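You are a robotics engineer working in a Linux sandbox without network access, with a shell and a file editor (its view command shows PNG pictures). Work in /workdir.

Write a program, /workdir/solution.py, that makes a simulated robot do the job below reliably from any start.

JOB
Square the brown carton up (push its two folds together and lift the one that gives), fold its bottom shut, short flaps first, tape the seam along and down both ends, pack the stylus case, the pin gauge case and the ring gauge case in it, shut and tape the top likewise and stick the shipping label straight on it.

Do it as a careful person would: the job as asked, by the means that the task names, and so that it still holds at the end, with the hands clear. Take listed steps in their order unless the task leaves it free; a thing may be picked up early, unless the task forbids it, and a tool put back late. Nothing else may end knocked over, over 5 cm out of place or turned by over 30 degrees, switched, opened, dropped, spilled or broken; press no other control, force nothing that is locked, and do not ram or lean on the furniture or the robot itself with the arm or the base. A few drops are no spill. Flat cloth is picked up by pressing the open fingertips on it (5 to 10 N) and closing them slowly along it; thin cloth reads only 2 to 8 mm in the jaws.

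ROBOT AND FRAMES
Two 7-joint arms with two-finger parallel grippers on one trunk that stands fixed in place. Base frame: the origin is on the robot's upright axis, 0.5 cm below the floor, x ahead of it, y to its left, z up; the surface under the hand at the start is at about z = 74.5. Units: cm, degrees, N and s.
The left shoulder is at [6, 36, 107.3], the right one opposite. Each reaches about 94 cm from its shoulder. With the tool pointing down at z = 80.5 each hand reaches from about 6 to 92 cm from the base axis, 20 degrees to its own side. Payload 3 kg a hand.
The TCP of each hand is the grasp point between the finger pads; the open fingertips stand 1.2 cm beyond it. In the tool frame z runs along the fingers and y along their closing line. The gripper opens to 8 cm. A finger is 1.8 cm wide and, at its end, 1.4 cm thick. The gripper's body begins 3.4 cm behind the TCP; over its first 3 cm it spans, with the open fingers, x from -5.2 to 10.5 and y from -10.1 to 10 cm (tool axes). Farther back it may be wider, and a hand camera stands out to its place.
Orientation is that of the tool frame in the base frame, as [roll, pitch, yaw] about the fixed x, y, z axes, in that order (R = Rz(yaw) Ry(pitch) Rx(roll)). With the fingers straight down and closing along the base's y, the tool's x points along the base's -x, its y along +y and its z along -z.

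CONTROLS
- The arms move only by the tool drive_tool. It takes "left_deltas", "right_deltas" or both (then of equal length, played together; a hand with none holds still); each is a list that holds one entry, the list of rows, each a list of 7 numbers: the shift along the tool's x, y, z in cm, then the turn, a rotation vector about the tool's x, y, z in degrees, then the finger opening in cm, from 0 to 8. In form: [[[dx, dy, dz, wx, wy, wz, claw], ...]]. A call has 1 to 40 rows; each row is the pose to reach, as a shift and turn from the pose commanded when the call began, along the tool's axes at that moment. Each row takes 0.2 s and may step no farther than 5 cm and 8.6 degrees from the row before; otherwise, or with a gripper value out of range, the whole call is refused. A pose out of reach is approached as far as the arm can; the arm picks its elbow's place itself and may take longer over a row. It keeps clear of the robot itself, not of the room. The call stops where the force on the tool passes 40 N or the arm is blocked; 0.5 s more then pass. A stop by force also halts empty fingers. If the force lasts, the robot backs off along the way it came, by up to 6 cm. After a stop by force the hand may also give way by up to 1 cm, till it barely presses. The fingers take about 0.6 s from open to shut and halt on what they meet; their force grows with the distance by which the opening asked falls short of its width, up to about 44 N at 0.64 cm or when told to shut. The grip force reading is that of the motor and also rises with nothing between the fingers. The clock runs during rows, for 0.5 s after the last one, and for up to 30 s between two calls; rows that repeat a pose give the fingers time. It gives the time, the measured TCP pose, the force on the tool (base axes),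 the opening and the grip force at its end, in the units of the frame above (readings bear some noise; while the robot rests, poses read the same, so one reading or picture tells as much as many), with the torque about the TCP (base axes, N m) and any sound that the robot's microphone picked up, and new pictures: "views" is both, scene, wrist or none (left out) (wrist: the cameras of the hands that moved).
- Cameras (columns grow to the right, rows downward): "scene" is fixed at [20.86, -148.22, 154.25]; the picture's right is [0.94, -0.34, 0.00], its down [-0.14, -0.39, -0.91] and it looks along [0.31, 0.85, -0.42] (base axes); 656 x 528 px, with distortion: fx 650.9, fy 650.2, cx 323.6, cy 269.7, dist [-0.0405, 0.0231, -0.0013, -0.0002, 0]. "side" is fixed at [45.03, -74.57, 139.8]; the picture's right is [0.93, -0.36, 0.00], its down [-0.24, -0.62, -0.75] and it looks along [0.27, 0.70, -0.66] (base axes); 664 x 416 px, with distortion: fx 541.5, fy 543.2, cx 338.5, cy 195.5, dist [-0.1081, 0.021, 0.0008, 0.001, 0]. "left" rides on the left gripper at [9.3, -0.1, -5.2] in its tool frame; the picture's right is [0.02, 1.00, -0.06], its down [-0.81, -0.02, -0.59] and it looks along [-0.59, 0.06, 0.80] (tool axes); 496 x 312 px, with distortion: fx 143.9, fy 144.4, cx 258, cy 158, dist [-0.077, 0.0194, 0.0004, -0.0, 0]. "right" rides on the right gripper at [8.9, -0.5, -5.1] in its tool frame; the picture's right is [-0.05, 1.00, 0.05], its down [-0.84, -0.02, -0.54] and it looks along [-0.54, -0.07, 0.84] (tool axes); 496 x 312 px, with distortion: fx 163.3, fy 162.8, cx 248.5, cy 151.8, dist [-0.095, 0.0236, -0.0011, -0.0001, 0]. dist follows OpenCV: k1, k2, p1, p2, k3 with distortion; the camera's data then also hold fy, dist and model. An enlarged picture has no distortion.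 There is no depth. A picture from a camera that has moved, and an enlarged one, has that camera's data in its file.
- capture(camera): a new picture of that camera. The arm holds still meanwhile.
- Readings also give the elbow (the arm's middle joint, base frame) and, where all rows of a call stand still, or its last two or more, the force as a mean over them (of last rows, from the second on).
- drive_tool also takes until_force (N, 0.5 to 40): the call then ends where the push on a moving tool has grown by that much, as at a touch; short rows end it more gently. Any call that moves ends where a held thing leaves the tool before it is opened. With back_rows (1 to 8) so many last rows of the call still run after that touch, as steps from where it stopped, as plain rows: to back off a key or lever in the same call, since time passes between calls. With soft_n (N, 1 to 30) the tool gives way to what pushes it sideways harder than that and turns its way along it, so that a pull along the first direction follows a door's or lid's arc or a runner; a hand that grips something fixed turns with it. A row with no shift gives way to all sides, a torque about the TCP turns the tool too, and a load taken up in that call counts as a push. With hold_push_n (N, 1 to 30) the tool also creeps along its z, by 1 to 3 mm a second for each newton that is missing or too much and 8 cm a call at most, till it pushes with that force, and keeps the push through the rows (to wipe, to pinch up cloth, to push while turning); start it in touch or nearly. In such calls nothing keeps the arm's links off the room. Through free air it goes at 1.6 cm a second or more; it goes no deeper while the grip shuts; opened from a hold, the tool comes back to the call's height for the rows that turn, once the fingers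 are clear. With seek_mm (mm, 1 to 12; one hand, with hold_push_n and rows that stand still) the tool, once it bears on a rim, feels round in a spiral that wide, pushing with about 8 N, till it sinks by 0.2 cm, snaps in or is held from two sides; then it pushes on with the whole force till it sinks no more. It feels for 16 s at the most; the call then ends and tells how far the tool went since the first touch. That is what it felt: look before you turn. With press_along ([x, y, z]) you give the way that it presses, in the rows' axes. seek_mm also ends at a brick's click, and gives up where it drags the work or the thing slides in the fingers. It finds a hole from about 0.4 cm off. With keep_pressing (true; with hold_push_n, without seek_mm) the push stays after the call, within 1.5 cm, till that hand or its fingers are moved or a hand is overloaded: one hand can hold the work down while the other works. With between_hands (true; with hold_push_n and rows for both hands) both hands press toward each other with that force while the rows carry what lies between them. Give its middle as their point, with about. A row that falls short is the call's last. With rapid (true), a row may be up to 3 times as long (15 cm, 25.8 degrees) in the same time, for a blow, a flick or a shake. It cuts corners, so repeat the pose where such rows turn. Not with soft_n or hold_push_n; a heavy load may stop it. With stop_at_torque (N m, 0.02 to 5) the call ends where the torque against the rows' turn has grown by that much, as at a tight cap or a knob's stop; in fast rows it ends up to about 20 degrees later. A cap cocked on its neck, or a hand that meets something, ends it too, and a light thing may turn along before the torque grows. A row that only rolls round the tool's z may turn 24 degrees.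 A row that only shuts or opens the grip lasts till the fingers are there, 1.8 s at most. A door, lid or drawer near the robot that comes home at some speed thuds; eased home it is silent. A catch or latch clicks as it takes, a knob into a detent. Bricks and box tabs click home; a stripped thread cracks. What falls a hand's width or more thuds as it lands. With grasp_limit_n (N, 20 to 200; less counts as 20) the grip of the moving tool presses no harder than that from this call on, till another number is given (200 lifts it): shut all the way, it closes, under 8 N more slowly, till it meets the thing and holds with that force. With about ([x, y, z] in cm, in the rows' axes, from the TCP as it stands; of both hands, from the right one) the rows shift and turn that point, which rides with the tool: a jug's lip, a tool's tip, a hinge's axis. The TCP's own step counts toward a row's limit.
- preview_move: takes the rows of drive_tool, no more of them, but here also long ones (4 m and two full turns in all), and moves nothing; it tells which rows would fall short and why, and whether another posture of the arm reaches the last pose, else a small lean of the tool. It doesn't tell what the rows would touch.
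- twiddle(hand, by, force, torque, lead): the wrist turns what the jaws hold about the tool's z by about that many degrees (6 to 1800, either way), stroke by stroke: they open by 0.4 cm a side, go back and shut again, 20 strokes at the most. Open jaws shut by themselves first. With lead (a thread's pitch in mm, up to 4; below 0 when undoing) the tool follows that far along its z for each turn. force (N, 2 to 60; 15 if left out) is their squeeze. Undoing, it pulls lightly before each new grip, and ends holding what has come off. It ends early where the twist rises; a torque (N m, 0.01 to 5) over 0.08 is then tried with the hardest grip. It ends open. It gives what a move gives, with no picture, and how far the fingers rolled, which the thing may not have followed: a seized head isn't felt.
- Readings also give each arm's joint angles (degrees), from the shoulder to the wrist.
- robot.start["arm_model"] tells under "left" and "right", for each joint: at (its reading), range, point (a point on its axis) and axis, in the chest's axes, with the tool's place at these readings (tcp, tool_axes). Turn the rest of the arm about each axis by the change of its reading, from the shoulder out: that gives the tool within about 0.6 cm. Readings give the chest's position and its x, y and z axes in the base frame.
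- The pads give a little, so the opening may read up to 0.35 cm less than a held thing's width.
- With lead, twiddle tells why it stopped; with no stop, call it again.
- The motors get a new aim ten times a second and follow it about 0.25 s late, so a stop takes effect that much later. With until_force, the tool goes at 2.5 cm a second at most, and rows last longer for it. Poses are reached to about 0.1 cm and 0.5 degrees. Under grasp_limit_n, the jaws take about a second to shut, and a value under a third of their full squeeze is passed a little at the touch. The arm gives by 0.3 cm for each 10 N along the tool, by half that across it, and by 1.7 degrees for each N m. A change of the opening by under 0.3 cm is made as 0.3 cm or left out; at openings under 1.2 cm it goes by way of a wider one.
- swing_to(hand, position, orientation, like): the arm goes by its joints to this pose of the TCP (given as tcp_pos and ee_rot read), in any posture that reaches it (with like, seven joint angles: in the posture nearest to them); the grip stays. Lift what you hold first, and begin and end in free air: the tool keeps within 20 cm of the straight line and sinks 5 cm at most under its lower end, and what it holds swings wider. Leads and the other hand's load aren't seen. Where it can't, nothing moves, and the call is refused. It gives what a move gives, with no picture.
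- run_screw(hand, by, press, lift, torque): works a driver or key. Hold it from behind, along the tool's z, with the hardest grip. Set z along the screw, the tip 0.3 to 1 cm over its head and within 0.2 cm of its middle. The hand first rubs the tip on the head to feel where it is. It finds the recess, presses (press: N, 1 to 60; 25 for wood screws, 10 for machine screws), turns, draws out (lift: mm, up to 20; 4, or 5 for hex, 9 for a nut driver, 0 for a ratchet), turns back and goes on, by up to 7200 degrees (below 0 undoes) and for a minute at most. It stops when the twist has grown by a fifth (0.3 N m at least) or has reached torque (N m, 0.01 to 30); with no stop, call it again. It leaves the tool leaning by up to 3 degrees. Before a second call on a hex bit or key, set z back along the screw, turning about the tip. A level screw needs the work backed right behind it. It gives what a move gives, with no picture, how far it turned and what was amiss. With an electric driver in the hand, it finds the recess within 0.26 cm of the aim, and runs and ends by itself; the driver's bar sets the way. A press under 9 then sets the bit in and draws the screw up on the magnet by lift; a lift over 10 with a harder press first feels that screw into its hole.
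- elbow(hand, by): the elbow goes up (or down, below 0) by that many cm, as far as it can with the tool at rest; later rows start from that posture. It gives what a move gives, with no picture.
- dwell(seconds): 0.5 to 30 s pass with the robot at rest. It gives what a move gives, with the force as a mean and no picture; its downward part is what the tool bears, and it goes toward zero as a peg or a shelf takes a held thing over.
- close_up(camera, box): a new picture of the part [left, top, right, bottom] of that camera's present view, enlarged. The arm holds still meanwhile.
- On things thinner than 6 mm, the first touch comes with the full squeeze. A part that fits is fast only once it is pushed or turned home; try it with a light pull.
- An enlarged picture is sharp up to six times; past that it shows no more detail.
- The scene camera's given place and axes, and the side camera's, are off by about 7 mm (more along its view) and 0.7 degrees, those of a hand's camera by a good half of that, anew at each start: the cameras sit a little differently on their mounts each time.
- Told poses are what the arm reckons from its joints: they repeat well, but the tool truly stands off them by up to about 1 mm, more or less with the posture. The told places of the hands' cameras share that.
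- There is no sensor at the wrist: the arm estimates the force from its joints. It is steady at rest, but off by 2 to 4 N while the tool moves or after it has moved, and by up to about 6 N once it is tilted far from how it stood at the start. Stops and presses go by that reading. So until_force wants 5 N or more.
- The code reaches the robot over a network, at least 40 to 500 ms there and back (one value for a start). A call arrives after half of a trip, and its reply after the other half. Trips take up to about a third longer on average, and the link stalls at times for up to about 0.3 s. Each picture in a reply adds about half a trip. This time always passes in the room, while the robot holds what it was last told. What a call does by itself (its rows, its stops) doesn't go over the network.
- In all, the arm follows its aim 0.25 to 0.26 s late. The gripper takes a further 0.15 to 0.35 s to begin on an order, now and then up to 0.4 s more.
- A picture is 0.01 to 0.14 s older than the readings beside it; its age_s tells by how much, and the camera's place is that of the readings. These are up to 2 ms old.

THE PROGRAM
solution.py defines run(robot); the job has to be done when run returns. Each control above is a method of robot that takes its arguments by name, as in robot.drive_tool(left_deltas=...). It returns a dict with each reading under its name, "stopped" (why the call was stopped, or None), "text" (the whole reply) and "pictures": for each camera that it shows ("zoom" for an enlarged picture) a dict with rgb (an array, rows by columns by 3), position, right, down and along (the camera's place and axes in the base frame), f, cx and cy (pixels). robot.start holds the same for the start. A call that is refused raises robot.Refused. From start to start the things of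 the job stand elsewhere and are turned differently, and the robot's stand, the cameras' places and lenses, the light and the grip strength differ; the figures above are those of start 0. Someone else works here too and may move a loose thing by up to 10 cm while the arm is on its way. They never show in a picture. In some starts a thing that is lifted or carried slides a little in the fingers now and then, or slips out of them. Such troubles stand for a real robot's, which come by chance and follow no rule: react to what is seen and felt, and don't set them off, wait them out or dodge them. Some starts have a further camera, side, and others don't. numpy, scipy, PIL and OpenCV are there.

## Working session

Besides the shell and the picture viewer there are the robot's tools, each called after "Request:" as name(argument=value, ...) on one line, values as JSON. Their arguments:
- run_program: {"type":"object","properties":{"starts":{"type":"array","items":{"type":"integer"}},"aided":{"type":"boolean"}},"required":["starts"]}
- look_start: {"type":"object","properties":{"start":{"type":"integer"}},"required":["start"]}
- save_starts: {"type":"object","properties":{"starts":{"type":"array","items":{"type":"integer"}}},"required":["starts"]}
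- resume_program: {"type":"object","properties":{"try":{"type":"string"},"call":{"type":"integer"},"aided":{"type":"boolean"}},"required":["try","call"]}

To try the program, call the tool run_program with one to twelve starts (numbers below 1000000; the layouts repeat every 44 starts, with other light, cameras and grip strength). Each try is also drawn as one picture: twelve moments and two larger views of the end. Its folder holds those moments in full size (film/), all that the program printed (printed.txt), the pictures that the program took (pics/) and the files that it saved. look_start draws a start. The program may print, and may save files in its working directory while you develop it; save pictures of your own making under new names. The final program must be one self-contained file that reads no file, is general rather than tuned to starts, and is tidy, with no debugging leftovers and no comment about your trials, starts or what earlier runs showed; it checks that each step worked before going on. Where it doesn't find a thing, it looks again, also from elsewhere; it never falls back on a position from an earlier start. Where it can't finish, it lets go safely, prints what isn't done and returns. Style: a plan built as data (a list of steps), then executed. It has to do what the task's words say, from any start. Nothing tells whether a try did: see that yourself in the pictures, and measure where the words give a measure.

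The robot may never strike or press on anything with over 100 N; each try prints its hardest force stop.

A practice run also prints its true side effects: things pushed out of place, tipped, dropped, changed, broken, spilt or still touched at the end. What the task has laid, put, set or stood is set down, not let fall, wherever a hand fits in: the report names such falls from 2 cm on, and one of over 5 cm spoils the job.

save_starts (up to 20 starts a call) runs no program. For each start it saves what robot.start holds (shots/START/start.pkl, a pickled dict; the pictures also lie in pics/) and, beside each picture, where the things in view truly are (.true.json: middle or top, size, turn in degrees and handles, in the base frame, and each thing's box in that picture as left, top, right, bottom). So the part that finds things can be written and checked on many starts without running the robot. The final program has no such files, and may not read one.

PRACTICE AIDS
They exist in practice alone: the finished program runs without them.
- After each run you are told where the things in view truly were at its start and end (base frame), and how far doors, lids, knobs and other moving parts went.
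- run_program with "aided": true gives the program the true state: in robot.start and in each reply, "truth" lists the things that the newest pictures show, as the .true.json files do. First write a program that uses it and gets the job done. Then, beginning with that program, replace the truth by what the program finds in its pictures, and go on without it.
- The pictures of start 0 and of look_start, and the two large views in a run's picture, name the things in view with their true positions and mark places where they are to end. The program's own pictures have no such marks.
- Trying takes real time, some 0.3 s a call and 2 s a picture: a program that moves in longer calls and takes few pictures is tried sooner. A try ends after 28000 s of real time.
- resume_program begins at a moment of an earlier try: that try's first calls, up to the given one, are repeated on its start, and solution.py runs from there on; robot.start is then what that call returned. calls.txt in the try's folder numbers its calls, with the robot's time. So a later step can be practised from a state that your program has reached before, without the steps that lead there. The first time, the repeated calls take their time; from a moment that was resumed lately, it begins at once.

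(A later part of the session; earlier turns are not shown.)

```bash
cd /workdir && cat src/60_job.py src/70_steps.py src/90_plan.py
```

```text
# ---------------------------------------------------------------- looking, travelling and carrying

def twist(hand, T):
    """By how many degrees a pose turns the wrist farther than is easy."""
    arm = bearing(T[:3, 3] - [6, 36 * SIDE[hand], 0])
    return max(abs(wrap(SIDE[hand] * (bearing(np.cross(T[:3, 1], Z)) - arm) - 35)) - 100, 0)


def underway(A, B, share):
    """A pose between two others that never turns the hand through facing backward."""
    a, b = (cv2.Rodrigues(T[:3, :3] @ down(0).T)[0] for T in (A, B))
    return pose(A[:3, 3] + share * (B[:3, 3] - A[:3, 3]), cv2.Rodrigues(a + share * (b - a))[0] @ down(0))


class Worker:
    """Knows the bench and the carton, and moves the hands and the things about between them."""

    def __init__(self, robot):
        self.rig = Rig(robot)
        self.bench = self.size = self.carton = None
        self.state, self.rim = 'flat', 0
        self.held = {}

    def shape(self):
        return flat_carton if self.state == 'flat' else open_carton(self.size, self.rim, self.state == 'lying')

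    def bodies(self):
        return self.shape()(self.carton)

    def frame(self, yaw=None):
        """The carton's frame; of its two likes the one that points nearest to a yaw."""
        if yaw is not None:
            self.carton[2] = yaw + wrap(self.carton[2] - yaw, 180)
        return frame_of(self.carton)

    def travel(self, goals, hanging=0, **pace):
        """Take hands to their stations over the top of everything on the bench."""
        ceiling = max(np.concatenate(self.bodies())[:, 2].max(), self.carton[3] + 8) + 3
        ways = {}
        for hand, (goal, opening) in goals.items():
            start = self.rig.aim[hand]
            A, B = (shifted(T, max(ceiling - min(sweep([(T, 8)])[:, 2].min(), T[2, 3] - hanging), 0) * Z)
                    for T in (start, goal))
            if max(apart(start, goal)) > .5:
                ways[hand] = [A] + [(underway(A, B, k / 3), opening) for k in (1, 2, 3)] + [B, goal]
        if ways:
            self.rig.move(ways, **pace)

    def lookout(self, hand, aside=0):
        """Where a hand waits and watches the carton."""
        x, y, _, z = self.carton[:4]
        place = [max(x - 18, 38), y + SIDE[hand] * (28 + aside), z + 40]
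        return pose(place, rot(Z, -35 * SIDE[hand]) @ rot(Y, -16) @ down(0)), 0

    def give_way(self, hand, place):
        """The station at which a hand leaves a place to the other one."""
        return self.lookout(hand, max(SIDE[hand] * (place[1] - self.carton[1]) + 4, 0))

    def rest(self):
        self.travel({hand: self.lookout(hand) for hand in HANDS})
        for hand in HANDS:
            if np.abs(self.rig.reading[hand + '_joint angles'])[[0, 2, 4]].max() > 75:
                self.rig.swing(hand, self.rig.aim[hand])

    def watch(self, slack=(0, 0, 0)):
        """Step back and see how the carton and the things stand now. Slack is for its corners and flaps."""
        for attempt in range(2):
            self.rest()
            if attempt:
                self.rig.move({hand: shifted(self.rig.aim[hand], [-3, 4 * SIDE[hand], 7]) for hand in HANDS})
            views = [self.rig.look(hand) for hand in HANDS]
            _, values = search(self.shape(), self.carton, 'card', views, 12 + 8 * attempt, range(-36, 37, 6), cell=1)
            support, values = fit(self.shape(), values, (3, 3, 15, 0, *slack), 'card', views, (3, 2, 1.4, 1, .6, .4))
            self.report('carton', support, values, self.shape(), views)
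            if support > .5:
                self.carton = values
                return self.review(views)
        raise Failed('the carton does not stand as it should')

    def report(self, *_):
        pass

    def without(self, views, name):
        """The views with the carton and all things but one left out."""
        others = self.bodies() + self.bench.bulk(set(self.bench.things) - {name, FEEDER})
        return [view.without(others) for view in views]

    def review(self, views):
        """Follow the loose things that are no longer where they were."""
        for name in set(self.bench.things) - {FEEDER}:
            kind, values = KINDS[name], self.bench.things[name]
            clear = [view for view in self.without(views, name) if view.read(view.clear, skin(kind.shape(values))).mean() > .9]
            if clear:
                here, there = (find_near(kind, values, clear, radius) for radius in (1, 13))
                if there[0] > max(here[0] + .15, .45):
                    self.bench.things[name] = there[1]
                    self.report(name + ' moved', *there, kind.shape, clear)
        return views

    def sight(self, hand, name):
        """Look at a thing from a hand near it, and tell how far it is from where it was."""
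        kind, known = KINDS[name], self.bench.things[name]
        views = self.without([self.rig.look(hand)], name)
        score, values = max(find_near(kind, known, views, 2), find_near(kind, known, views, 13),
                            key=lambda match: match[0] - .01 * np.linalg.norm((match[1] - known)[:2]))
        self.report(name, score, values, kind.shape, views)
        if score < .42:
            self.seek(name)
            return np.inf
        views = [self.rig.look(hand, np.concatenate(kind.shape(values)))]
        support, values = fit(kind.shape, values, [1, 1, 10, 0, .05], kind.colour, views, (.8, .5, .3))
        self.report(name, support, values, kind.shape, views)
        values[2] = known[2] + wrap(values[2] - known[2], kind.symmetry)
        self.bench.things[name] = values
        return np.linalg.norm((values - known)[:3] / [1, 1, 6])

    def seek(self, name):
        """Search the whole bench for a thing."""
        views = self.without(self.overview(), name)
        self.bench.things[name] = self.identify(name, views, self.bench.z)

    def overview(self):
        """Pictures of the whole bench from both hands, the near part first."""
        views = []
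        for pitch in (-8, 18):
            stations = {hand: (pose([38, 24 * SIDE[hand] - 4, 119], rot(Z, yaw) @ rot(Y, -pitch) @ down(0)), 0)
                        for hand, yaw in ((LEFT, -20), (RIGHT, 0))}
            self.rig.move(stations) if views or self.carton is None else self.travel(stations)
            views += [self.rig.look(hand) for hand in HANDS]
        return views

    def identify(self, name, views, z):
        """Pick a thing out of an overview; enlarged pictures decide between close matches."""
        kind = KINDS[name]
        matches = find_anywhere(kind, views, z)
        rivals = [m for k, m in enumerate(matches) if m[0] > matches[0][0] - .15
                  and all(np.linalg.norm((m[1] - better[1])[:2]) > 4 for better in matches[:k])]
        for k, (score, values) in enumerate(rivals if len(rivals) > 1 else []):
            close = [self.rig.look(hand, np.concatenate(kind.shape(values))) for hand in HANDS]
            support, values = fit(kind.shape, values, [1, 1, 10, 0, .05], kind.colour, close, (1, .6, .4))
            self.report(name + ' rival', support, values, kind.shape, close)
            rivals[k] = score + support, values
        score, values = max(rivals, key=lambda match: match[0])
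        self.report(name, score, values, kind.shape, [])
        if score < .3:
            raise Failed(f'the {name} is not to be seen')
        return values

    # ------------------------------------------------------------ cases

    def hindrance(self, hand, tools, opening, name):
        """What speaks against each of some poses of a hand at a thing."""
        tools = np.array(tools)
        bodies = self.bench.leaflet + self.bodies() + self.bench.bulk(set(self.bench.things) - {name})
        wrists = tools[:, None, :3, 3] - 20.7 * tools[:, None, :3, 2]
        forearms = wrists + np.linspace(.1, .4, 8)[:, None] * ([6, 36 * SIDE[hand], 118] - wrists) - 9 * Z
        points = np.concatenate([spread(tools, hand_points(opening)), forearms], 1)
        return (30 * self.bench.crowding(bodies, points, (0, 1, 2)) ** 3 + 30 * (points[..., 2].min(1) < self.bench.z + .2)
                + strain(hand, tools[:, None], 67) ** 3 / 2 + np.array([twist(hand, T) for T in tools]) / 4)

    def grasps(self, name):
        """Ways to take a case as (cost, hand, grasp in the case's frame, opening), the best first."""
        values = self.bench.things[name]
        length, width, height = np.multiply(CASES[name], values[4])
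        shifts = (0,) if name == RING else (0, length / 4, -length / 4)
        forms = list(product(range(0, 360, KINDS[name].symmetry), range(-45, 21, 5), (0, -12, 12), shifts))
        grasps = [pose([shift, 0, height - .6 + abs(roll) / 30], rot(Z, yaw) @ rot(X, roll) @ rot(Y, -pitch) @ down(0))
                  for yaw, pitch, roll, shift in forms]
        awkward = np.array([abs(pitch) / 20 + abs(roll) / 4 + abs(shift) / 2 for _, pitch, roll, shift in forms])
        found = []
        for hand, opening in product(HANDS, (min(width + 3, 8), width + 1.4)):
            costs = self.hindrance(hand, frame_of(values) @ grasps, opening, name) + awkward + (opening < width + 2)
            found += [(cost + (hand == RIGHT), hand, grasp, opening) for cost, grasp in zip(costs, grasps)]
        return sorted(found, key=lambda way: way[0])

    def take(self, name):
        """Pick a case up. Gives the hand and its grasp."""
        rig = self.rig
        for _ in range(6):
            cost, hand, grasp, opening = self.grasps(name)[0]
            if cost > 11:
                self.draw_near(name)
                continue
            goal = frame_of(self.bench.things[name]) @ grasp
            self.travel({hand: (shifted(goal @ pose(-4 * Z), 5 * Z), 8), OTHER[hand]: self.give_way(OTHER[hand], goal[:3, 3])})
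            if self.sight(hand, name) > 1.5:
                continue
            goal = frame_of(self.bench.things[name]) @ grasp
            rig.move({hand: [(goal @ pose(-4 * Z), opening)] * 3})
            if not rig.move({hand: goal}, 6, until_force=12):
                rig.grip(hand, 0)
                rig.move({hand: shifted(goal @ pose(-2 * Z), 4 * Z)}, 10)
                if abs(rig.opening(hand) - CASES[name][1]) < 1.2:
                    self.held[hand] = name
                    del self.bench.things[name]
                    return hand, grasp
                rig.move({hand: [goal, (goal, opening), goal, goal]}, 6)
            rig.move({hand: goal @ pose(-5 * Z)})
        raise Failed(f'the {name} could not be picked up')

    def draw_near(self, name):
        """Drag a case that no hand can close on toward the robot, with the fingertips on its lid."""
        rig = self.rig

        def choose():
            values = self.bench.things[name]
            length, width, height = np.multiply(CASES[name], values[4])
            ways = []
            for hand, share in product(HANDS, (0, -.4, .4)):
                point = apply(frame_of(values), [share * (length - width), 0, height])
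                yaw = bearing(point - [6, 36 * SIDE[hand], 0])
                forms = list(product((0, -30, 30), range(0, 41, 5)))
                tools = [touching(rot(Z, yaw + turn) @ rot(Y, -pitch) @ down(0), point, -Z) for turn, pitch in forms]
                costs = self.hindrance(hand, tools, 0, name) + np.abs(forms).sum(1) / 30 + 3 * abs(share)
                ways.append((costs.min(), hand, tools[costs.argmin()], yaw))
            return min(ways, key=lambda way: way[0])[1:]
        hand, goal, yaw = choose()
        self.travel({hand: (shifted(goal @ pose(-5 * Z), 4 * Z), 8), OTHER[hand]: self.give_way(OTHER[hand], goal[:3, 3])})
        before = self.bench.things[name]
        if self.sight(hand, name) > 1.5:
            return
        values = self.bench.things[name]
        goal = shifted(goal, np.r_[(values - before)[:2], 0])
        pulls = [-9 * heading(yaw + turn) for turn in (0, -20, 20, -40, 40, -60, 60)]
        points = np.r_[skin(KINDS[name].bulk(values)), sweep([(goal, 0)])]
        others = self.bench.leaflet + self.bodies() + self.bench.bulk(set(self.bench.things) - {name})
        pull = min(pulls, key=lambda by: self.bench.crowding(others, np.linspace(points, points + by, 6)).sum())
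        rig.move({hand: [(shifted(goal, 2 * Z), 0)] * 3})
        rig.shift(hand, -3 * Z, 1.5, until_force=6)
        rig.move({hand: [shifted(rig.aim[hand], -.2 * Z), shifted(rig.aim[hand], pull - .2 * Z)]}, 4)
        rig.shift(hand, 4 * Z)
        values[:2] += pull[:2]

    def carry(self, hand, name, goal):
        """Take a held case to a pose. If it slips out on the way, find it again and tell so."""
        self.travel({hand: (goal, 0), OTHER[hand]: self.give_way(OTHER[hand], goal[:3, 3])}, hanging=4, speed=15)
        if self.rig.opening(hand) > 1.5:
            return True
        del self.held[hand]
        return False

    def set_aside(self, name, swept):
        """Put a case down where the work doesn't sweep."""
        start = self.bench.things[name]
        hand, grasp = self.take(name)
        places, room = self.bench.free_places(swept, self.bodies() + self.bench.bulk(self.bench.cases()))
        costs = np.linalg.norm(places - [52, 26 * SIDE[hand], self.bench.z], axis=1) / 8 - room
        options = [(costs[k], np.r_[places[k, :2], start[2] + turn, start[3:]])
                   for k in np.argsort(costs)[:60] for turn in range(-90, 91, 30)] + [(20, start)]
        tools = [frame_of(values) @ grasp for _, values in options]
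        costs = (self.hindrance(hand, tools, 8, name) + [cost for cost, _ in options]
                 + [abs(bearing(np.cross(T[:3, 1], Z))) / 60 for T in tools])
        goal = tools[costs.argmin()]
        if not self.carry(hand, name, shifted(goal, 3 * Z)):
            return self.seek(name)
        self.rig.move({hand: shifted(goal, -.2 * Z)}, 2.5, until_force=7)
        self.rig.grip(hand, min(CASES[name][1] + 3, 8))
        del self.held[hand]
        self.bench.things[name] = options[costs.argmin()][1]
        self.rig.move({hand: self.rig.aim[hand] @ pose(-5 * Z)})

    # ------------------------------------------------------------ the carton's place

    def settle(self, needs, slack=(0, 0, 0)):
        """Bring the carton to a spot with room for the next stage, setting aside cases that are in the way."""
        flat = self.state == 'flat'
        for _ in range(8):
            spot, swept = self.bench.spot(needs, self.carton, 360 if flat else 180)
            start = self.carton[:3].copy()
            goal = np.r_[spot[:2, 3], start[2] + wrap(bearing(spot[:, 0]) - start[2], 360 if flat else 180)]
            there = np.linalg.norm((goal - start) / [1, 1, 4]) < 1.5
            self.report('spot', self.bench.cost, goal, None, [])
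            if not there:
                footing = lowest(apply(inverse(self.frame()), skin(self.bodies()))) * [1, 1, 0]
                route, crossed = self.bench.route(start, goal, footing)
                swept = np.r_[swept, crossed]
            cases = self.bench.in_the_way(swept)
            if cases:
                self.set_aside(min(cases, key=lambda name: self.grasps(name)[0][0]), swept)
            elif there:
                return
            else:
                (self.drag if flat else self.lead)(route)
                self.carton[:3] = goal
            self.watch(slack)
        raise Failed('no room could be made for the carton')

    def best_hold(self, holds, route):
        """The hand and the hold on the carton that follow a route most easily."""
        def cost(choice):
            hand, hold = choice
            tools = np.array([self.frame()] + route) @ hold
            return (self.hindrance(hand, tools, 8, None).max() + strain(hand, tools, 55) / 10
                    + max(abs(bearing(np.cross(T[:3, 1], Z))) for T in tools) / 90)
        return min(product(HANDS, holds), key=cost)

    def drag(self, route):
        """Slide the flat carton along, with the open fingertips pressed on its middle."""
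        rig, top = self.rig, .8 + .035 * self.size.width + FINGERTIP
        hand, hold = self.best_hold([pose(top * Z, down(yaw)) for yaw in range(0, 360, 20)], route)
        self.travel({hand: (shifted(self.frame() @ hold, 1.5 * Z), 8), OTHER[hand]: self.lookout(OTHER[hand], 4)})
        rig.move({hand: shifted(self.frame() @ hold, -.45 * Z)}, 2)
        rig.move({hand: [shifted(frame @ hold, -.45 * Z) for frame in route]}, 7, 25)
        rig.shift(hand, 4 * Z)

    def lead(self, route):
        """Slide the standing carton along by one of its long flaps."""
        rig, size = self.rig, self.size
        holds = [pose([0, side * (size.width / 2 + .2) * sin(self.carton[4]), self.rim + size.flap - 1.2], down(yaw))
                 for side in (1, -1) for yaw in (0, 180)]
        hand, hold = self.best_hold(holds, route)
        self.travel({hand: (shifted(self.frame() @ hold, 4 * Z), 4), OTHER[hand]: self.lookout(OTHER[hand], 10)})
        rig.move({hand: self.frame() @ hold}, 6)
        if not .15 < rig.grip(hand, 0) < .9:
            raise Failed('the flap is not between the fingers')
        rig.move({hand: [shifted(frame @ hold, .5 * Z) for frame in [self.frame()] + route] + [route[-1] @ hold]}, 7, 25)
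        rig.grip(hand, 4)
        rig.shift(hand, 5 * Z)


# ---------------------------------------------------------------- the steps

GUN_GRASP = pose([5, 0, 2.6], down(0) @ rot(Y, -8))
ROLL_HEIGHT = 1.8  # of the fingertips above the lower creases when the carton is turned over


class Packer(Worker):
    """The steps of the plan. Each starts from what it sees and raises Failed unless it has worked."""

    def measure_carton(self):
        """Find the flat carton, feel the bench's height through it and true up both cameras on it."""
        rig = self.rig
        views = self.overview()
        for view in views[:2]:
            view.balance(block(range(40, 85), range(-70, 20), (74.5,)))
        self.carton = read_slots(views, find_flat_carton(views[:2]))
        middle = self.carton[[0, 1, 3]]
        for hand, turn in ((LEFT, 30), (LEFT, -30), (RIGHT, -45), (RIGHT, 45)):
            toward = bearing(middle - [6, 36 * SIDE[hand], 0])
            goal = eyeing(middle, toward + turn, 34, 31)
            while stretch(hand, goal) > 64:
                goal = shifted(goal, -heading(toward))
            self.travel({hand: (goal, 8), OTHER[hand]: self.lookout(OTHER[hand], 8)})
            views.append(rig.look(hand))
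        for view in views[4:]:
            _, values = search(flat_carton, self.carton, 'card', [view], 12, (0,), cell=1)
            if np.linalg.norm((values - self.carton)[:2]) > 3.5:
                raise Failed('the carton moved while it was measured')
        self.travel({RIGHT: (pose(middle + 5 * Z, down(wrap(self.carton[2], 180))), 8)})
        if not rig.shift(RIGHT, -6 * Z, 1.5, until_force=7):
            raise Failed('the carton was not felt')
        rig.shift(RIGHT, -.3 * Z)
        self.carton[3] = rig.tool(RIGHT)[2, 3] - FINGERTIP - .74 - .035 * self.carton[6]
        rig.shift(RIGHT, 4 * Z)
        for _ in range(2):
            support, self.carton = calibrate(views, self.carton)
            self.carton = read_slots(views, self.carton)
        self.report('carton', support, self.carton, flat_carton, [])
        if support < .7:
            raise Failed('the pictures of the carton disagree')
        length, breadth, width = self.carton[4:]
        self.size = Size(length - width, width, breadth - width - .15)

    def survey_bench(self):
        """Find the tools, the cases, the leaflet and the bench's edge."""
        views, z, things = self.overview(), self.carton[3], {}
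        edge = find_edge(views[:2], self.carton)
        views = [view.without(self.bodies()) for view in views]
        for name, kind in KINDS.items():
            things[name] = self.identify(name, views, z)
            views = [view.without((kind.shape if name == FEEDER else kind.bulk)(things[name])) for view in views]
        self.bench = Bench(z, edge, find_leaflet(views[2:], z), find_clutter(views, z), things)

    def square_up(self):
        """Push the two folds together, lift the one that gives and bend the carton past square."""
        rig, size = self.rig, self.size
        self.watch()
        self.settle(needs_to_open(size))
        frame = self.frame()
        e = frame[:3, 0]

        def both(stations, speed, **options):
            return rig.move(placed(frame, dict(zip(HANDS, map(list, zip(*stations))))), speed, **options)

        def squeezing(by, lift):
            return stop_fold(size, by + .2), lift_fold(size, 2, (.2 - by) * X + lift * Z)
        self.travel(placed(frame, {hand: moved(station, 3 * Z) for hand, station in zip(HANDS, squeezing(-1.2, .1))}))
        both([squeezing(-1.2, .1)], 5)
        lift = .1 + rig.aim[RIGHT][2, 3] - rig.tool(RIGHT)[2, 3]
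        by, push = .1, 0
        while push < 5 and by < 1.2:
            by += .15
            both([squeezing(by, lift)], 2)
            push = (rig.force(LEFT) - rig.force(RIGHT)) @ e / 2
        both([squeezing(by + .05, 2)], 2)
        both([squeezing(by + .9, 2)], .7)
        if both([(stop_fold(size, np.interp(corner, (12, 40, 64), (by + .9, by + .2, .1))),
                  lift_fold(size, corner, -np.interp(corner, (12, 30), (by + .5, .3)) * (X * cos(corner) + Z * sin(corner))))
                 for corner in range(12, 29, 4)], 5, until_force=12):
            raise Failed('the fold does not give')
        both([(stop_fold(size, np.interp(corner, (12, 40, 64, 88), (by + .9, by + .2, .1, -.4)), corner),
               lift_fold(size, corner, -.3 * (X * cos(corner) + Z * sin(corner)))) for corner in range(32, 89, 4)], 6)
        press = .8
        for _ in range(2):
            rig.move({RIGHT: placed(frame, lift_fold(size, 88, -press * Z))}, 2)
            press += np.clip((15 - rig.force(RIGHT)[2]) * .035, -.4, .4)
        if rig.force(RIGHT)[2] < 7:
            raise Failed('the carton has not risen')
        rig.move({LEFT: placed(frame, [moved(stop_fold(size, 0, 88), [-x, 0, z]) for x, z in ((3, 3), (14, 7))])})
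        corners = [*range(90, 131, 5), 131, 131, *range(130, 54, -5)]
        depths = [press - .25 * ramp(c, 110, 120) for c in corners[:11]] + [np.interp(c, (75, 95), (.1, press - .25)) for c in corners[11:]]
        rig.move({RIGHT: [placed(frame, lift_fold(size, corner, -depth * Z)) for corner, depth in zip(corners, depths)]}, 7)
        rig.shift(RIGHT, 2 * e + 3 * Z)
        self.state, self.rim = 'lying', size.flap + size.height
        self.carton = np.r_[apply(frame, (cos(57) - 1) * size.width / 2 * X)[:2], self.carton[2:4], 57, 0, 0]
        self.watch((20, 0, 0))

    def stand_up(self):
        """Stand the carton on its top flaps, by one of its bottom flaps."""
        rig, size, frame, corner = self.rig, self.size, self.frame(), self.carton[4]
        pinch = frame @ raise_tube(size, corner, 90, 0)
        self.travel({RIGHT: (pinch @ pose(-4 * Z), 3.5)})
        rig.move({RIGHT: pinch}, 6)
        if not .15 < rig.grip(RIGHT, 0) < .9:
            raise Failed('the flap is not between the fingers')
        rig.move({RIGHT: [frame @ raise_tube(size, np.interp(tilt, (0, 90), (71, corner)), tilt, 3.5)
                          for tilt in range(90, -1, -10)]}, 8, 25)
        rig.move({RIGHT: frame @ raise_tube(size, 71, 0, 0)}, 2.5)
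        rig.grip(RIGHT, 3.5)
        rig.shift(RIGHT, 5 * Z)
        self.state, self.carton[4] = 'standing', 71
        self.watch((20, 0, 0))

    def fold_shorts(self):
        """Crease both short flaps at once, which also pulls the carton square."""
        size, rim = self.size, self.rim
        self.settle(needs_for_shorts(size, rim), (10, 0, 0))
        frame = self.frame(90)

        def both(*steps):
            return placed(frame, {hand: [push_short(size, rim, hand, *step) for step in steps] for hand in HANDS})
        self.travel({hand: way[0] for hand, way in both((0, 4.5)).items()})
        self.rig.move(both((0, 0)), 3)
        self.rig.move(both(*((bend, 0) for bend in (*range(10, 111, 10), 113, 113, 100, 85, 70, 55))), 2.5)
        self.rig.move({hand: shifted(self.rig.aim[hand], SIDE[hand] * 4 * frame[:3, 0] + 3 * Z) for hand in HANDS}, 8)
        self.carton[4:6] = 88, 60
        self.watch((5, 20, 0))
        if self.carton[5] < 40:
            raise Failed('the short flaps have not stayed down')

    def fold_longs(self):
        """Crease both long flaps over the short ones, which the left hand holds down at first."""
        rig, size, rim = self.rig, self.size, self.rim
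        self.settle(needs_to_seal(size, rim, GUN_GRASP, size.flap + ROLL_HEIGHT if rim > size.height + 1 else None), (5, 10, 0))
        frame = self.frame(15)

        def riding(hand, bends, off=None):
            return placed(frame, [ride_long(size, rim, hand, bend, off) for bend in bends])
        holding = placed(frame, [hold_shorts(size, rim, bend) for bend in range(50, 96, 5)])
        self.travel({LEFT: moved(holding[0], Z), RIGHT: riding(RIGHT, [0], 1.5)[0]})
        rig.move({LEFT: holding}, 4)
        rig.move({RIGHT: riding(RIGHT, (0, 10, 20, 30, 38))}, 3)
        rig.shift(LEFT, 11 * Z, 10)
        self.travel({LEFT: riding(LEFT, [0], 1.5)[0]})
        rig.move({LEFT: riding(LEFT, (0, 10, 20, 30, 38))}, 3)
        rig.move({hand: riding(hand, (*range(44, 93, 6), 92, 92)) for hand in HANDS}, 3)
        rig.move({hand: riding(hand, (80, 70), 0) + riding(hand, [55], 1) + riding(hand, [40], 3) for hand in HANDS}, 6)
        self.carton[4:] = 90, 85, 40
        self.watch((0, 0, 20))
        if self.carton[6] < 27:
            raise Failed('the long flaps have not stayed down')


# ---------------------------------------------------------------- the plan

Step = namedtuple('Step', 'what action arguments', defaults=[()])
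PLAN = [
    Step('measure the flat carton', Packer.measure_carton),
    Step('survey the bench', Packer.survey_bench),
    Step('square the carton up', Packer.square_up),
    Step('stand it bottom up', Packer.stand_up),
    Step('fold the short bottom flaps', Packer.fold_shorts),
    Step('fold the long bottom flaps', Packer.fold_longs),
]


def run(robot):
    packer = Packer(robot)
    for step in PLAN:
        step.action(packer, *step.arguments)
```

```bash
cd /workdir && cat src/30_vision.py src/40_find.py
```

```text
# ---------------------------------------------------------------- vision

# For each colour: how much a pixel has it, and what grows toward it at an edge (warmth, green, light).
COLOURS = {
    'card': (lambda warm, green, light: ramp(warm, .3, .5) * ramp(green, -.25, -.15), (1, 0, 0)),
    'brown': (lambda warm, green, light: ramp(warm - 2 * green, .25, .5) * ramp(green, -.3, -.2), (1, -2.5, -.8)),
    'red': (lambda warm, green, light: ramp(green, -.1, -.22), (0, -2.5, 0)),
    'blue': (lambda warm, green, light: ramp(warm, -.2, -.4) * ramp(green, .25, .15), (-1.2, 0, -.6)),
    'black': (lambda warm, green, light: ramp(light, -.8, -1.2) * ramp(abs(warm + .1), .6, .4), (0, 0, -.8)),
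    'white': (lambda warm, green, light: ramp(light, -.9, -.5), (0, 0, .8)),
    'bench': (lambda warm, green, light: ramp(abs(warm + .05), .25, .17) * ramp(abs(green), .1, .05)
              * ramp(light, -1.3, -1), None),
}
BLUR = .35  # pixels by which the pale bench eats into a thing's outline


def sample(image, pixels, outside=0.):
    flat = pixels.reshape(-1, 2).T
    values = ndimage.map_coordinates(image, flat[::-1], order=1, cval=outside)
    return values.reshape(pixels.shape[:-1])


class View:
    """A picture of a hand's camera. The eye holds that camera's colour cast and the error of its mount."""

    def __init__(self, picture, tool, opening, eye):
        self.picture, self.tool, self.eye = picture, tool, eye
        self.mount(eye['mount'])
        logs = np.log(cv2.GaussianBlur(np.float32(picture['rgb']), (0, 0), .8) + 6)
        red, green, blue = np.moveaxis(logs, 2, 0)
        self.warm, self.green, self.light = red - blue, green - (red + blue) / 2, logs.mean(2)
        self.clear = np.ones_like(red)
        self.clear = self.without(apply(tool, part) for part in hand_parts(opening)).clear

    def mount(self, error):
        turn = self.tool[:3, :3]
        told = np.column_stack([self.picture[k] for k in ('right', 'down', 'along')])
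        self.place = self.picture['position'] + turn @ error[:3]
        self.axes = cv2.Rodrigues(turn @ np.radians(error[3:]))[0] @ told

    def without(self, bodies):
        """This view with what some convex bodies cover left out."""
        view = copy(self)
        for body in bodies:
            view.clear = view.clear * (1 - self.cover(body))
        return view

    def cover(self, body):
        """The pixels that a convex body covers."""
        corners = np.float32(np.clip(self.flat(body), -20, 20))
        hull = cv2.convexHull(corners)[:, 0]
        rim = np.concatenate(np.linspace(hull, np.roll(hull, -1, 0), 12, axis=1))
        return cv2.fillPoly(np.zeros_like(self.clear), [np.int32(self.pixels(rim).round())], 1)

    def flat(self, points):
        seen = (points - self.place) @ self.axes
        return seen[..., :2] / np.maximum(seen[..., 2:], .3)

    def pixels(self, flat):
        p = self.picture
        if p.get('dist') is not None:
            k1, k2, p1, p2 = p['dist'][:4]
            near = np.clip(flat, -3, 3)
            r2 = np.minimum((near ** 2).sum(-1, keepdims=True), 6)
            flat = flat * (1 + r2 * (k1 + r2 * k2) + 2 * (near @ [p2, p1])[..., None]) + r2 * [p2, p1]
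        return flat * [p['f'], p.get('fy', p['f'])] + [p['cx'], p['cy']]

    def read(self, image, points):
        return sample(image, self.pixels(self.flat(points)))

    def tint(self, name):
        """How much each pixel has a colour, from 0 to 1."""
        warm, green = self.eye['cast']
        bright = np.percentile(self.light[::4, ::4], 97)
        return COLOURS[name][0](self.warm - warm, self.green - green, self.light - bright)

    def contrast(self, name):
        return np.dstack([self.warm, self.green, self.light]) @ np.float32(COLOURS[name][1])

    def balance(self, points):
        """Take the commonest pale colour at these points of the bench for grey."""
        seen = points[self.read(self.clear, points) > .9]
        hues = np.column_stack([self.read(self.warm, seen), self.read(self.green, seen)])
        cast = np.median(hues[(abs(hues) < [.55, .2]).all(1)], 0)
        for _ in range(4):
            cast = np.median(hues[(abs(hues - cast) < [.18, .07]).all(1)], 0)
        self.eye['cast'] = cast


def slope(image):
    return np.dstack([ndimage.gaussian_filter(image, .8, order=order) for order in ((0, 1), (1, 0))])


def search(shape, start, colour, views, radius, yaws, cell=.5):
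    """Slide and turn a shape (x, y, yaw, ...) to where it covers its colour best. Gives (score, values)."""
    points = np.concatenate(shape(start))
    middle = np.array([start[0], start[1], points[:, 2].mean()])
    turned = [np.r_[start[:2], start[2] + yaw, start[3:]] for yaw in yaws]
    steps, scores = int(radius / cell), 0
    for view in views:
        def shadow(body):
            rays = body - view.place
            far = (middle[2] - view.place[2]) / np.minimum(rays[:, 2:], -4)
            return (view.place + rays * far - middle)[:, 1::-1] / cell
        shadows = [[shadow(body) for body in shape(values)] for values in turned]
        half = int(min(max(abs(s).max() for bodies in shadows for s in bodies), 50 / cell)) + 6
        span = np.arange(-half - steps, half + steps + 1) * cell
        ground = middle + span[:, None, None] * X + span[:, None] * Y
        pixels = view.pixels(view.flat(ground))
        edges = slope(sample(view.contrast(colour), pixels))
        edges /= np.hypot(np.linalg.norm(edges, axis=2, keepdims=True), .07)
        seen = np.dstack([sample(view.tint(colour), pixels) - .5, edges])
        seen = np.float32(seen * ndimage.minimum_filter(sample(view.clear, pixels), 7)[..., None])
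        maps = []
        for bodies in shadows:
            inside = np.zeros((2 * half + 1,) * 2, np.float32)
            for body in bodies:
                cv2.fillConvexPoly(inside, cv2.convexHull(np.int32((body + half) * 16)), 1, shift=4)
            around = cv2.dilate(inside, np.ones((7, 7))) - inside
            rim = slope(inside)
            pattern = np.dstack([inside / inside.sum() - around / around.sum(), rim / np.linalg.norm(rim, axis=2).sum()])
            maps.append(cv2.matchTemplate(seen, pattern, cv2.TM_CCORR) / 2)
        scores = scores + np.array(maps) / len(views)
    best, i, j = np.unravel_index(scores.argmax(), scores.shape)
    turned[best][:2] += (i - steps) * cell, (j - steps) * cell
    return scores.max(), turned[best]


def outline(bodies, view):
    """Points of the bodies' outline in a view, as (corner, next corner, share), and their outward normals."""
    corners = np.concatenate(bodies)
    flat = view.flat(corners)
    first = np.cumsum([0] + [len(body) for body in bodies])
    hulls, marks = [], []
    for k, (low, high) in enumerate(zip(first, first[1:])):
        a = low + cv2.convexHull(np.float32(flat[low:high]), returnPoints=False).ravel()
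        b = np.roll(a, -1)
        along = flat[b] - flat[a]
        length = np.linalg.norm(along, axis=1) + 1e-9
        hulls.append((a, b, length, along[:, ::-1] * [1, -1] / length[:, None]))
    pitch = min(np.ptp(flat, axis=0).max(), 2) / 40
    for k, (a, b, length, normal) in enumerate(hulls):
        ends = np.cumsum(length)
        at = np.arange(pitch / 2, ends[-1], pitch)
        edge = np.searchsorted(ends, at)
        marks.append((np.full(len(at), k), a[edge], b[edge], 1 - (ends[edge] - at) / length[edge], normal[edge]))
    owner, a, b, share, normal = map(np.concatenate, zip(*marks))
    share = share[:, None]
    beside = view.flat(corners[a] + share * (corners[b] - corners[a])) + normal * pitch * .7
    keep = np.ones(len(a), bool)
    for k, (starts, _, _, normals) in enumerate(hulls):
        for probe in (beside, beside - normal * pitch * .65):
            keep &= (owner == k) | ((probe @ normals.T) > (flat[starts] * normals).sum(1)).any(1)
    return a[keep], b[keep], share[keep], normal[keep]


def trace(bodies, view, contrast, span):
    """Look for edges within span of the bodies' outline.

    Gives a function that tells how far other corners leave the outline off those edges, and the number of
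    points that were in sight."""
    a, b, share, normal = outline(bodies, view)
    corners = np.concatenate(bodies)
    points = corners[a] + share * (corners[b] - corners[a])
    depth = np.maximum((points - view.place) @ view.axes[:, 2], 1)
    step = np.maximum(span / 10 / depth, .4 / view.picture['f'])[:, None]
    start = view.flat(points)
    pixels = view.pixels(start[:, None] + (step * np.arange(-15, 16))[..., None] * normal[:, None])
    drop = ndimage.gaussian_filter1d(-sample(contrast, pixels), 1.8, order=1)[:, 4:-4] * 4.5
    crest = (drop[:, 1:-1] >= drop[:, :-2]) & (drop[:, 1:-1] > drop[:, 2:])
    worth = crest * np.tanh(drop[:, 1:-1] / .4) * (1 - .4 * np.linspace(-1, 1, 21) ** 2)
    best = 1 + worth.argmax(1)
    before, peak, after = (drop[np.arange(len(a)), best + k] for k in (-1, 0, 1))
    offset = best - 11 + np.clip((after - before) / (2 * (2 * peak - before - after) + 1e-6), -1, 1)
    sighted = sample(view.clear, pixels).min(1) > .9
    ok = sighted & (worth.max(1) > .25)
    edge = start + normal * (step * offset[:, None] + BLUR / view.picture['f'])
    a, b, share, normal, depth, edge = (v[ok] for v in (a, b, share, normal, depth, edge))

    def misses(moved):
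        return ((view.flat(moved[a] + share * (moved[b] - moved[a])) - edge) * normal).sum(1) * depth
    return misses, sighted.sum()


def fit(shape, start, slack, colour, views, spans=(1.6, 1, .6, .4)):
    """Fit a shape's outline to its colour's edges. Slack tells how far each value may be off.

    Gives (the share of the outline that meets an edge, values)."""
    start, slack = np.array(start, float), np.array(slack, float)
    values, free = start.copy(), np.flatnonzero(slack)
    contrasts = [view.contrast(colour) for view in views]
    for span in spans:
        bodies = shape(values)
        traces = [trace(bodies, view, contrast, span) for view, contrast in zip(views, contrasts)]

        def misses(at):
            corners = np.concatenate(shape(at))
            return np.concatenate([miss(corners) for miss, _ in traces])
        miss = misses(values)
        slopes = np.column_stack([(misses(values + .01 * np.eye(len(values))[k]) - miss) / .01 for k in free])
        change = np.zeros(len(free))
        for scale in (span, span / 2, span / 4, span / 4):
            weight = 6 / (1 + ((miss + slopes @ change) / scale) ** 2) ** 2
            change = -np.linalg.solve(slopes.T * weight @ slopes + np.diag(slack[free] ** -2),
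                                      slopes.T @ (weight * miss) + (values - start)[free] / slack[free] ** 2)
        values[free] += change
    return (abs(misses(values)) < .3).sum() / max(sum(count for _, count in traces), 40), values


# ---------------------------------------------------------------- finding things

AREA = np.stack(np.meshgrid(np.arange(10., 115), np.arange(-100., 80), [0.], indexing='ij'), -1)[:, :, 0]


def overhead(views, colour, z):
    """How much each cm of the area has a colour at a height, in the views that show it."""
    weights = [view.read(view.clear, AREA + z * Z) for view in views]
    tints = [view.read(view.tint(colour), AREA + z * Z) for view in views]
    return np.min([np.where(w > .5, t, 1) for t, w in zip(tints, weights)], 0) * (np.max(weights, 0) > .5)


def find_flat_carton(views, known=None):
    """The values of the flat carton, with its sizes unless they are known."""
    values = np.array([0, 0, 0, 74.5, 33.5, 24.5, 14.3]) if known is None else known.copy()
    card = ndimage.uniform_filter(overhead(views, 'card', values[3]), 17)
    values[:2] = AREA[np.unravel_index(card.argmax(), card.shape)][:2]
    _, values = search(flat_carton, values, 'card', views, 9, range(-90, 90, 6), cell=1)
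    slack = [3, 3, 10] + ([1.5, 3, 3, 0] if known is None else [0] * 4)
    support, values = fit(flat_carton, values, slack, 'card', views, (3.5, 2.5, 1.6, 1, .6))
    if card.max() < .7 or support < .2:
        raise Failed('the flat carton is not to be seen')
    return values


def read_slots(views, values):
    """The dark slots between the flaps tell the carton's width, and which fold is which."""
    x, y, yaw, z, length, breadth, _ = values
    along = np.arange(-6, 6, .05)
    across = np.r_[np.linspace(1, 5.5, 20) - breadth / 2, breadth / 2 - np.linspace(1, 5.5, 20)]
    points = apply(level(x, y, z + 1, yaw), block(along, across, (0,))).reshape(len(along), -1, 3)
    light = sum(view.read(view.light, points).mean(1) for view in views)
    dip = ndimage.gaussian_filter1d(light, 4) - ndimage.gaussian_filter1d(light, 20)
    slot = along[np.where(abs(abs(along) - 2.7) < 2, dip, 0).argmin()]
    return np.array([x, y, wrap(yaw + 180 * (slot > 0)), z, length, breadth, length / 2 - abs(slot)])


def calibrate(views, values):
    """Fit the flat carton and the mounts of both cameras to the same pictures."""
    eyes = list({id(view.eye): view.eye for view in views}.values())

    def shape(all_values):
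        for eye, error in zip(eyes, all_values[7:].reshape(-1, 6)):
            eye['mount'] = error.copy()
        for view in views:
            view.mount(view.eye['mount'])
        return flat_carton(all_values[:7])
    start = np.r_[values, np.zeros(6 * len(eyes))]
    slack = [9, 9, 20, 0, 9, 9, 0] + [.8] * 6 * len(eyes)
    support, fitted = fit(shape, start, slack, 'card', views, (2, 1.4, 1, .6, .5, .4))
    shape(fitted)
    return support, fitted[:7]


def clearest(views, place):
    """Of each camera's views the one that shows most of a place's surroundings."""
    around = place + block(range(-8, 9, 2), range(-8, 9, 2), (0, 4))
    ranked = sorted(views, key=lambda view: view.read(view.clear, around).sum())
    return list({id(view.eye): view for view in ranked}.values())


def find_near(kind, values, views, radius):
    """The best match of a thing round a place, as (score, values)."""
    views = clearest(views, values[[0, 1, 3]])
    score, values = search(kind.shape, values, kind.colour, views, radius, range(0, kind.symmetry, 9))
    support, values = fit(kind.shape, values, [2, 2, 15, 0, .05], kind.colour, views, (1.2, .7, .5))
    return (score + support) / 2, values


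def find_anywhere(kind, views, z):
    """The matches of a thing on the bare bench as (score, values), the best first."""
    seen = np.max([view.read(view.clear, AREA + z * Z) for view in views], 0)
    bare = ndimage.gaussian_filter(overhead(views, 'bench', z), 8) / (ndimage.gaussian_filter(seen, 8) + .05)
    blobs = sum(ndimage.gaussian_filter(overhead([view], kind.colour, z + 2), 2) for view in views) * ramp(bare, 0, .4)
    peaks = blobs * (blobs == ndimage.maximum_filter(blobs, 9))
    size = np.abs(np.concatenate(kind.shape(np.array([0, 0, 0, 0, 1.])))).max()
    matches = []
    for k in np.argsort(-peaks, None)[:6]:
        score, values = find_near(kind, np.r_[AREA.reshape(-1, 3)[k], z, 1], views, max(size, 4))
        matches.append((score * ramp(bare.flat[k], -.1, .45), values))
    return sorted(matches, key=lambda match: -match[0])


def find_edge(views, carton):
    """The bench's front edge, or else the near limit of the views, as (normal toward the bench, offset)."""
    ground = AREA + carton[3] * Z
    seen = [ndimage.minimum_filter(view.read(view.clear, ground), 7) > .9 for view in views]
    slopes = [slope(view.read(image, ground)) * sighted[..., None]
              for view, sighted in zip(views, seen) for image in (view.light, view.warm, view.green)]
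    best = 70, X, np.median(AREA[np.any(seen, 0).argmax(0), 0, 0])
    for yaw in np.arange(-30, 30.1, .5):
        normal = heading(yaw)
        lines = np.int32(np.maximum(ground @ normal, 0) + .5).ravel()
        votes = sum(abs(np.bincount(lines, np.tanh(s @ normal[:2] / .08).ravel())) for s in slopes)
        votes = (votes - ndimage.median_filter(votes, 15))[12:max(int(carton[:2] @ normal[:2]) - 6, 13)]
        if votes.max() > best[0]:
            best = votes.max(), normal, 12 + votes.argmax()
    return best[1:]


def find_leaflet(views, z):
    """The leaflet stands where its brown drawings agree in two views. Gives its frame and half its width."""
    sheet = block((0,), np.arange(-75, 50, .5), np.arange(1, 25, .5)).reshape(250, 48, 3)
    drawings = []
    for view in views:
        image = cv2.GaussianBlur(view.warm - view.light / 2, (0, 0), 1.2)
        image = image - cv2.morphologyEx(image, cv2.MORPH_OPEN, np.ones((35, 35)))
        drawings.append(ramp(image, .15, .5) * ramp(view.warm - view.eye['cast'][0], .15, .3))

    def stand(yaw, distance):
        return pose(distance * heading(yaw) + z * Z, rot(Z, yaw) @ rot(Y, 22))

    def seen(plane, points):
        pixels = [view.pixels(view.flat(apply(stand(*plane), points))) for view in views]
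        return [(sample(image, at), sample(view.clear, at)) for view, image, at in zip(views, drawings, pixels)]

    def agreement(plane):
        (left, left_clear), (right, right_clear) = seen(plane, sheet[::2, ::2])
        both = left_clear * right_clear
        return (2 * both * left * right).sum() / ((both * (left ** 2 + right ** 2)).sum() + 60)
    plane = max(product(range(-30, 31, 2), range(62, 112)), key=agreement)
    inked = np.max([image * clear for image, clear in seen(plane, sheet)], 0)
    shared = np.min([image * clear for image, clear in seen(plane, sheet)], 0).sum(1)
    runs, count = ndimage.label(ndimage.binary_closing(inked.sum(1) > 2.5, np.ones(16)))
    if not count or agreement(plane) < .25:
        raise Failed('the leaflet is not to be seen')
    sideways = sheet[runs == 1 + np.bincount(runs, shared)[1:].argmax(), 0, 1]
    return stand(*plane) @ pose(sideways.mean() * Y), 21.5 + abs(np.ptp(sideways) - 36) / 2


def find_clutter(views, z):
    """The cm of the area that show more than plain bench or mat in every view of them."""
    ground = AREA + z * Z
    plain = np.zeros(AREA.shape[:2], bool)
    for view in views:
        images = [view.read(image, ground) for image in (view.light, view.warm, 2 * view.green)]
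        marks = sum(abs(image - ndimage.median_filter(image, 9)) for image in images)
        plain |= (marks < .3) & (view.read(view.clear, ground) > .5)
    return ndimage.binary_closing(~plain, np.ones((5, 5)))
```

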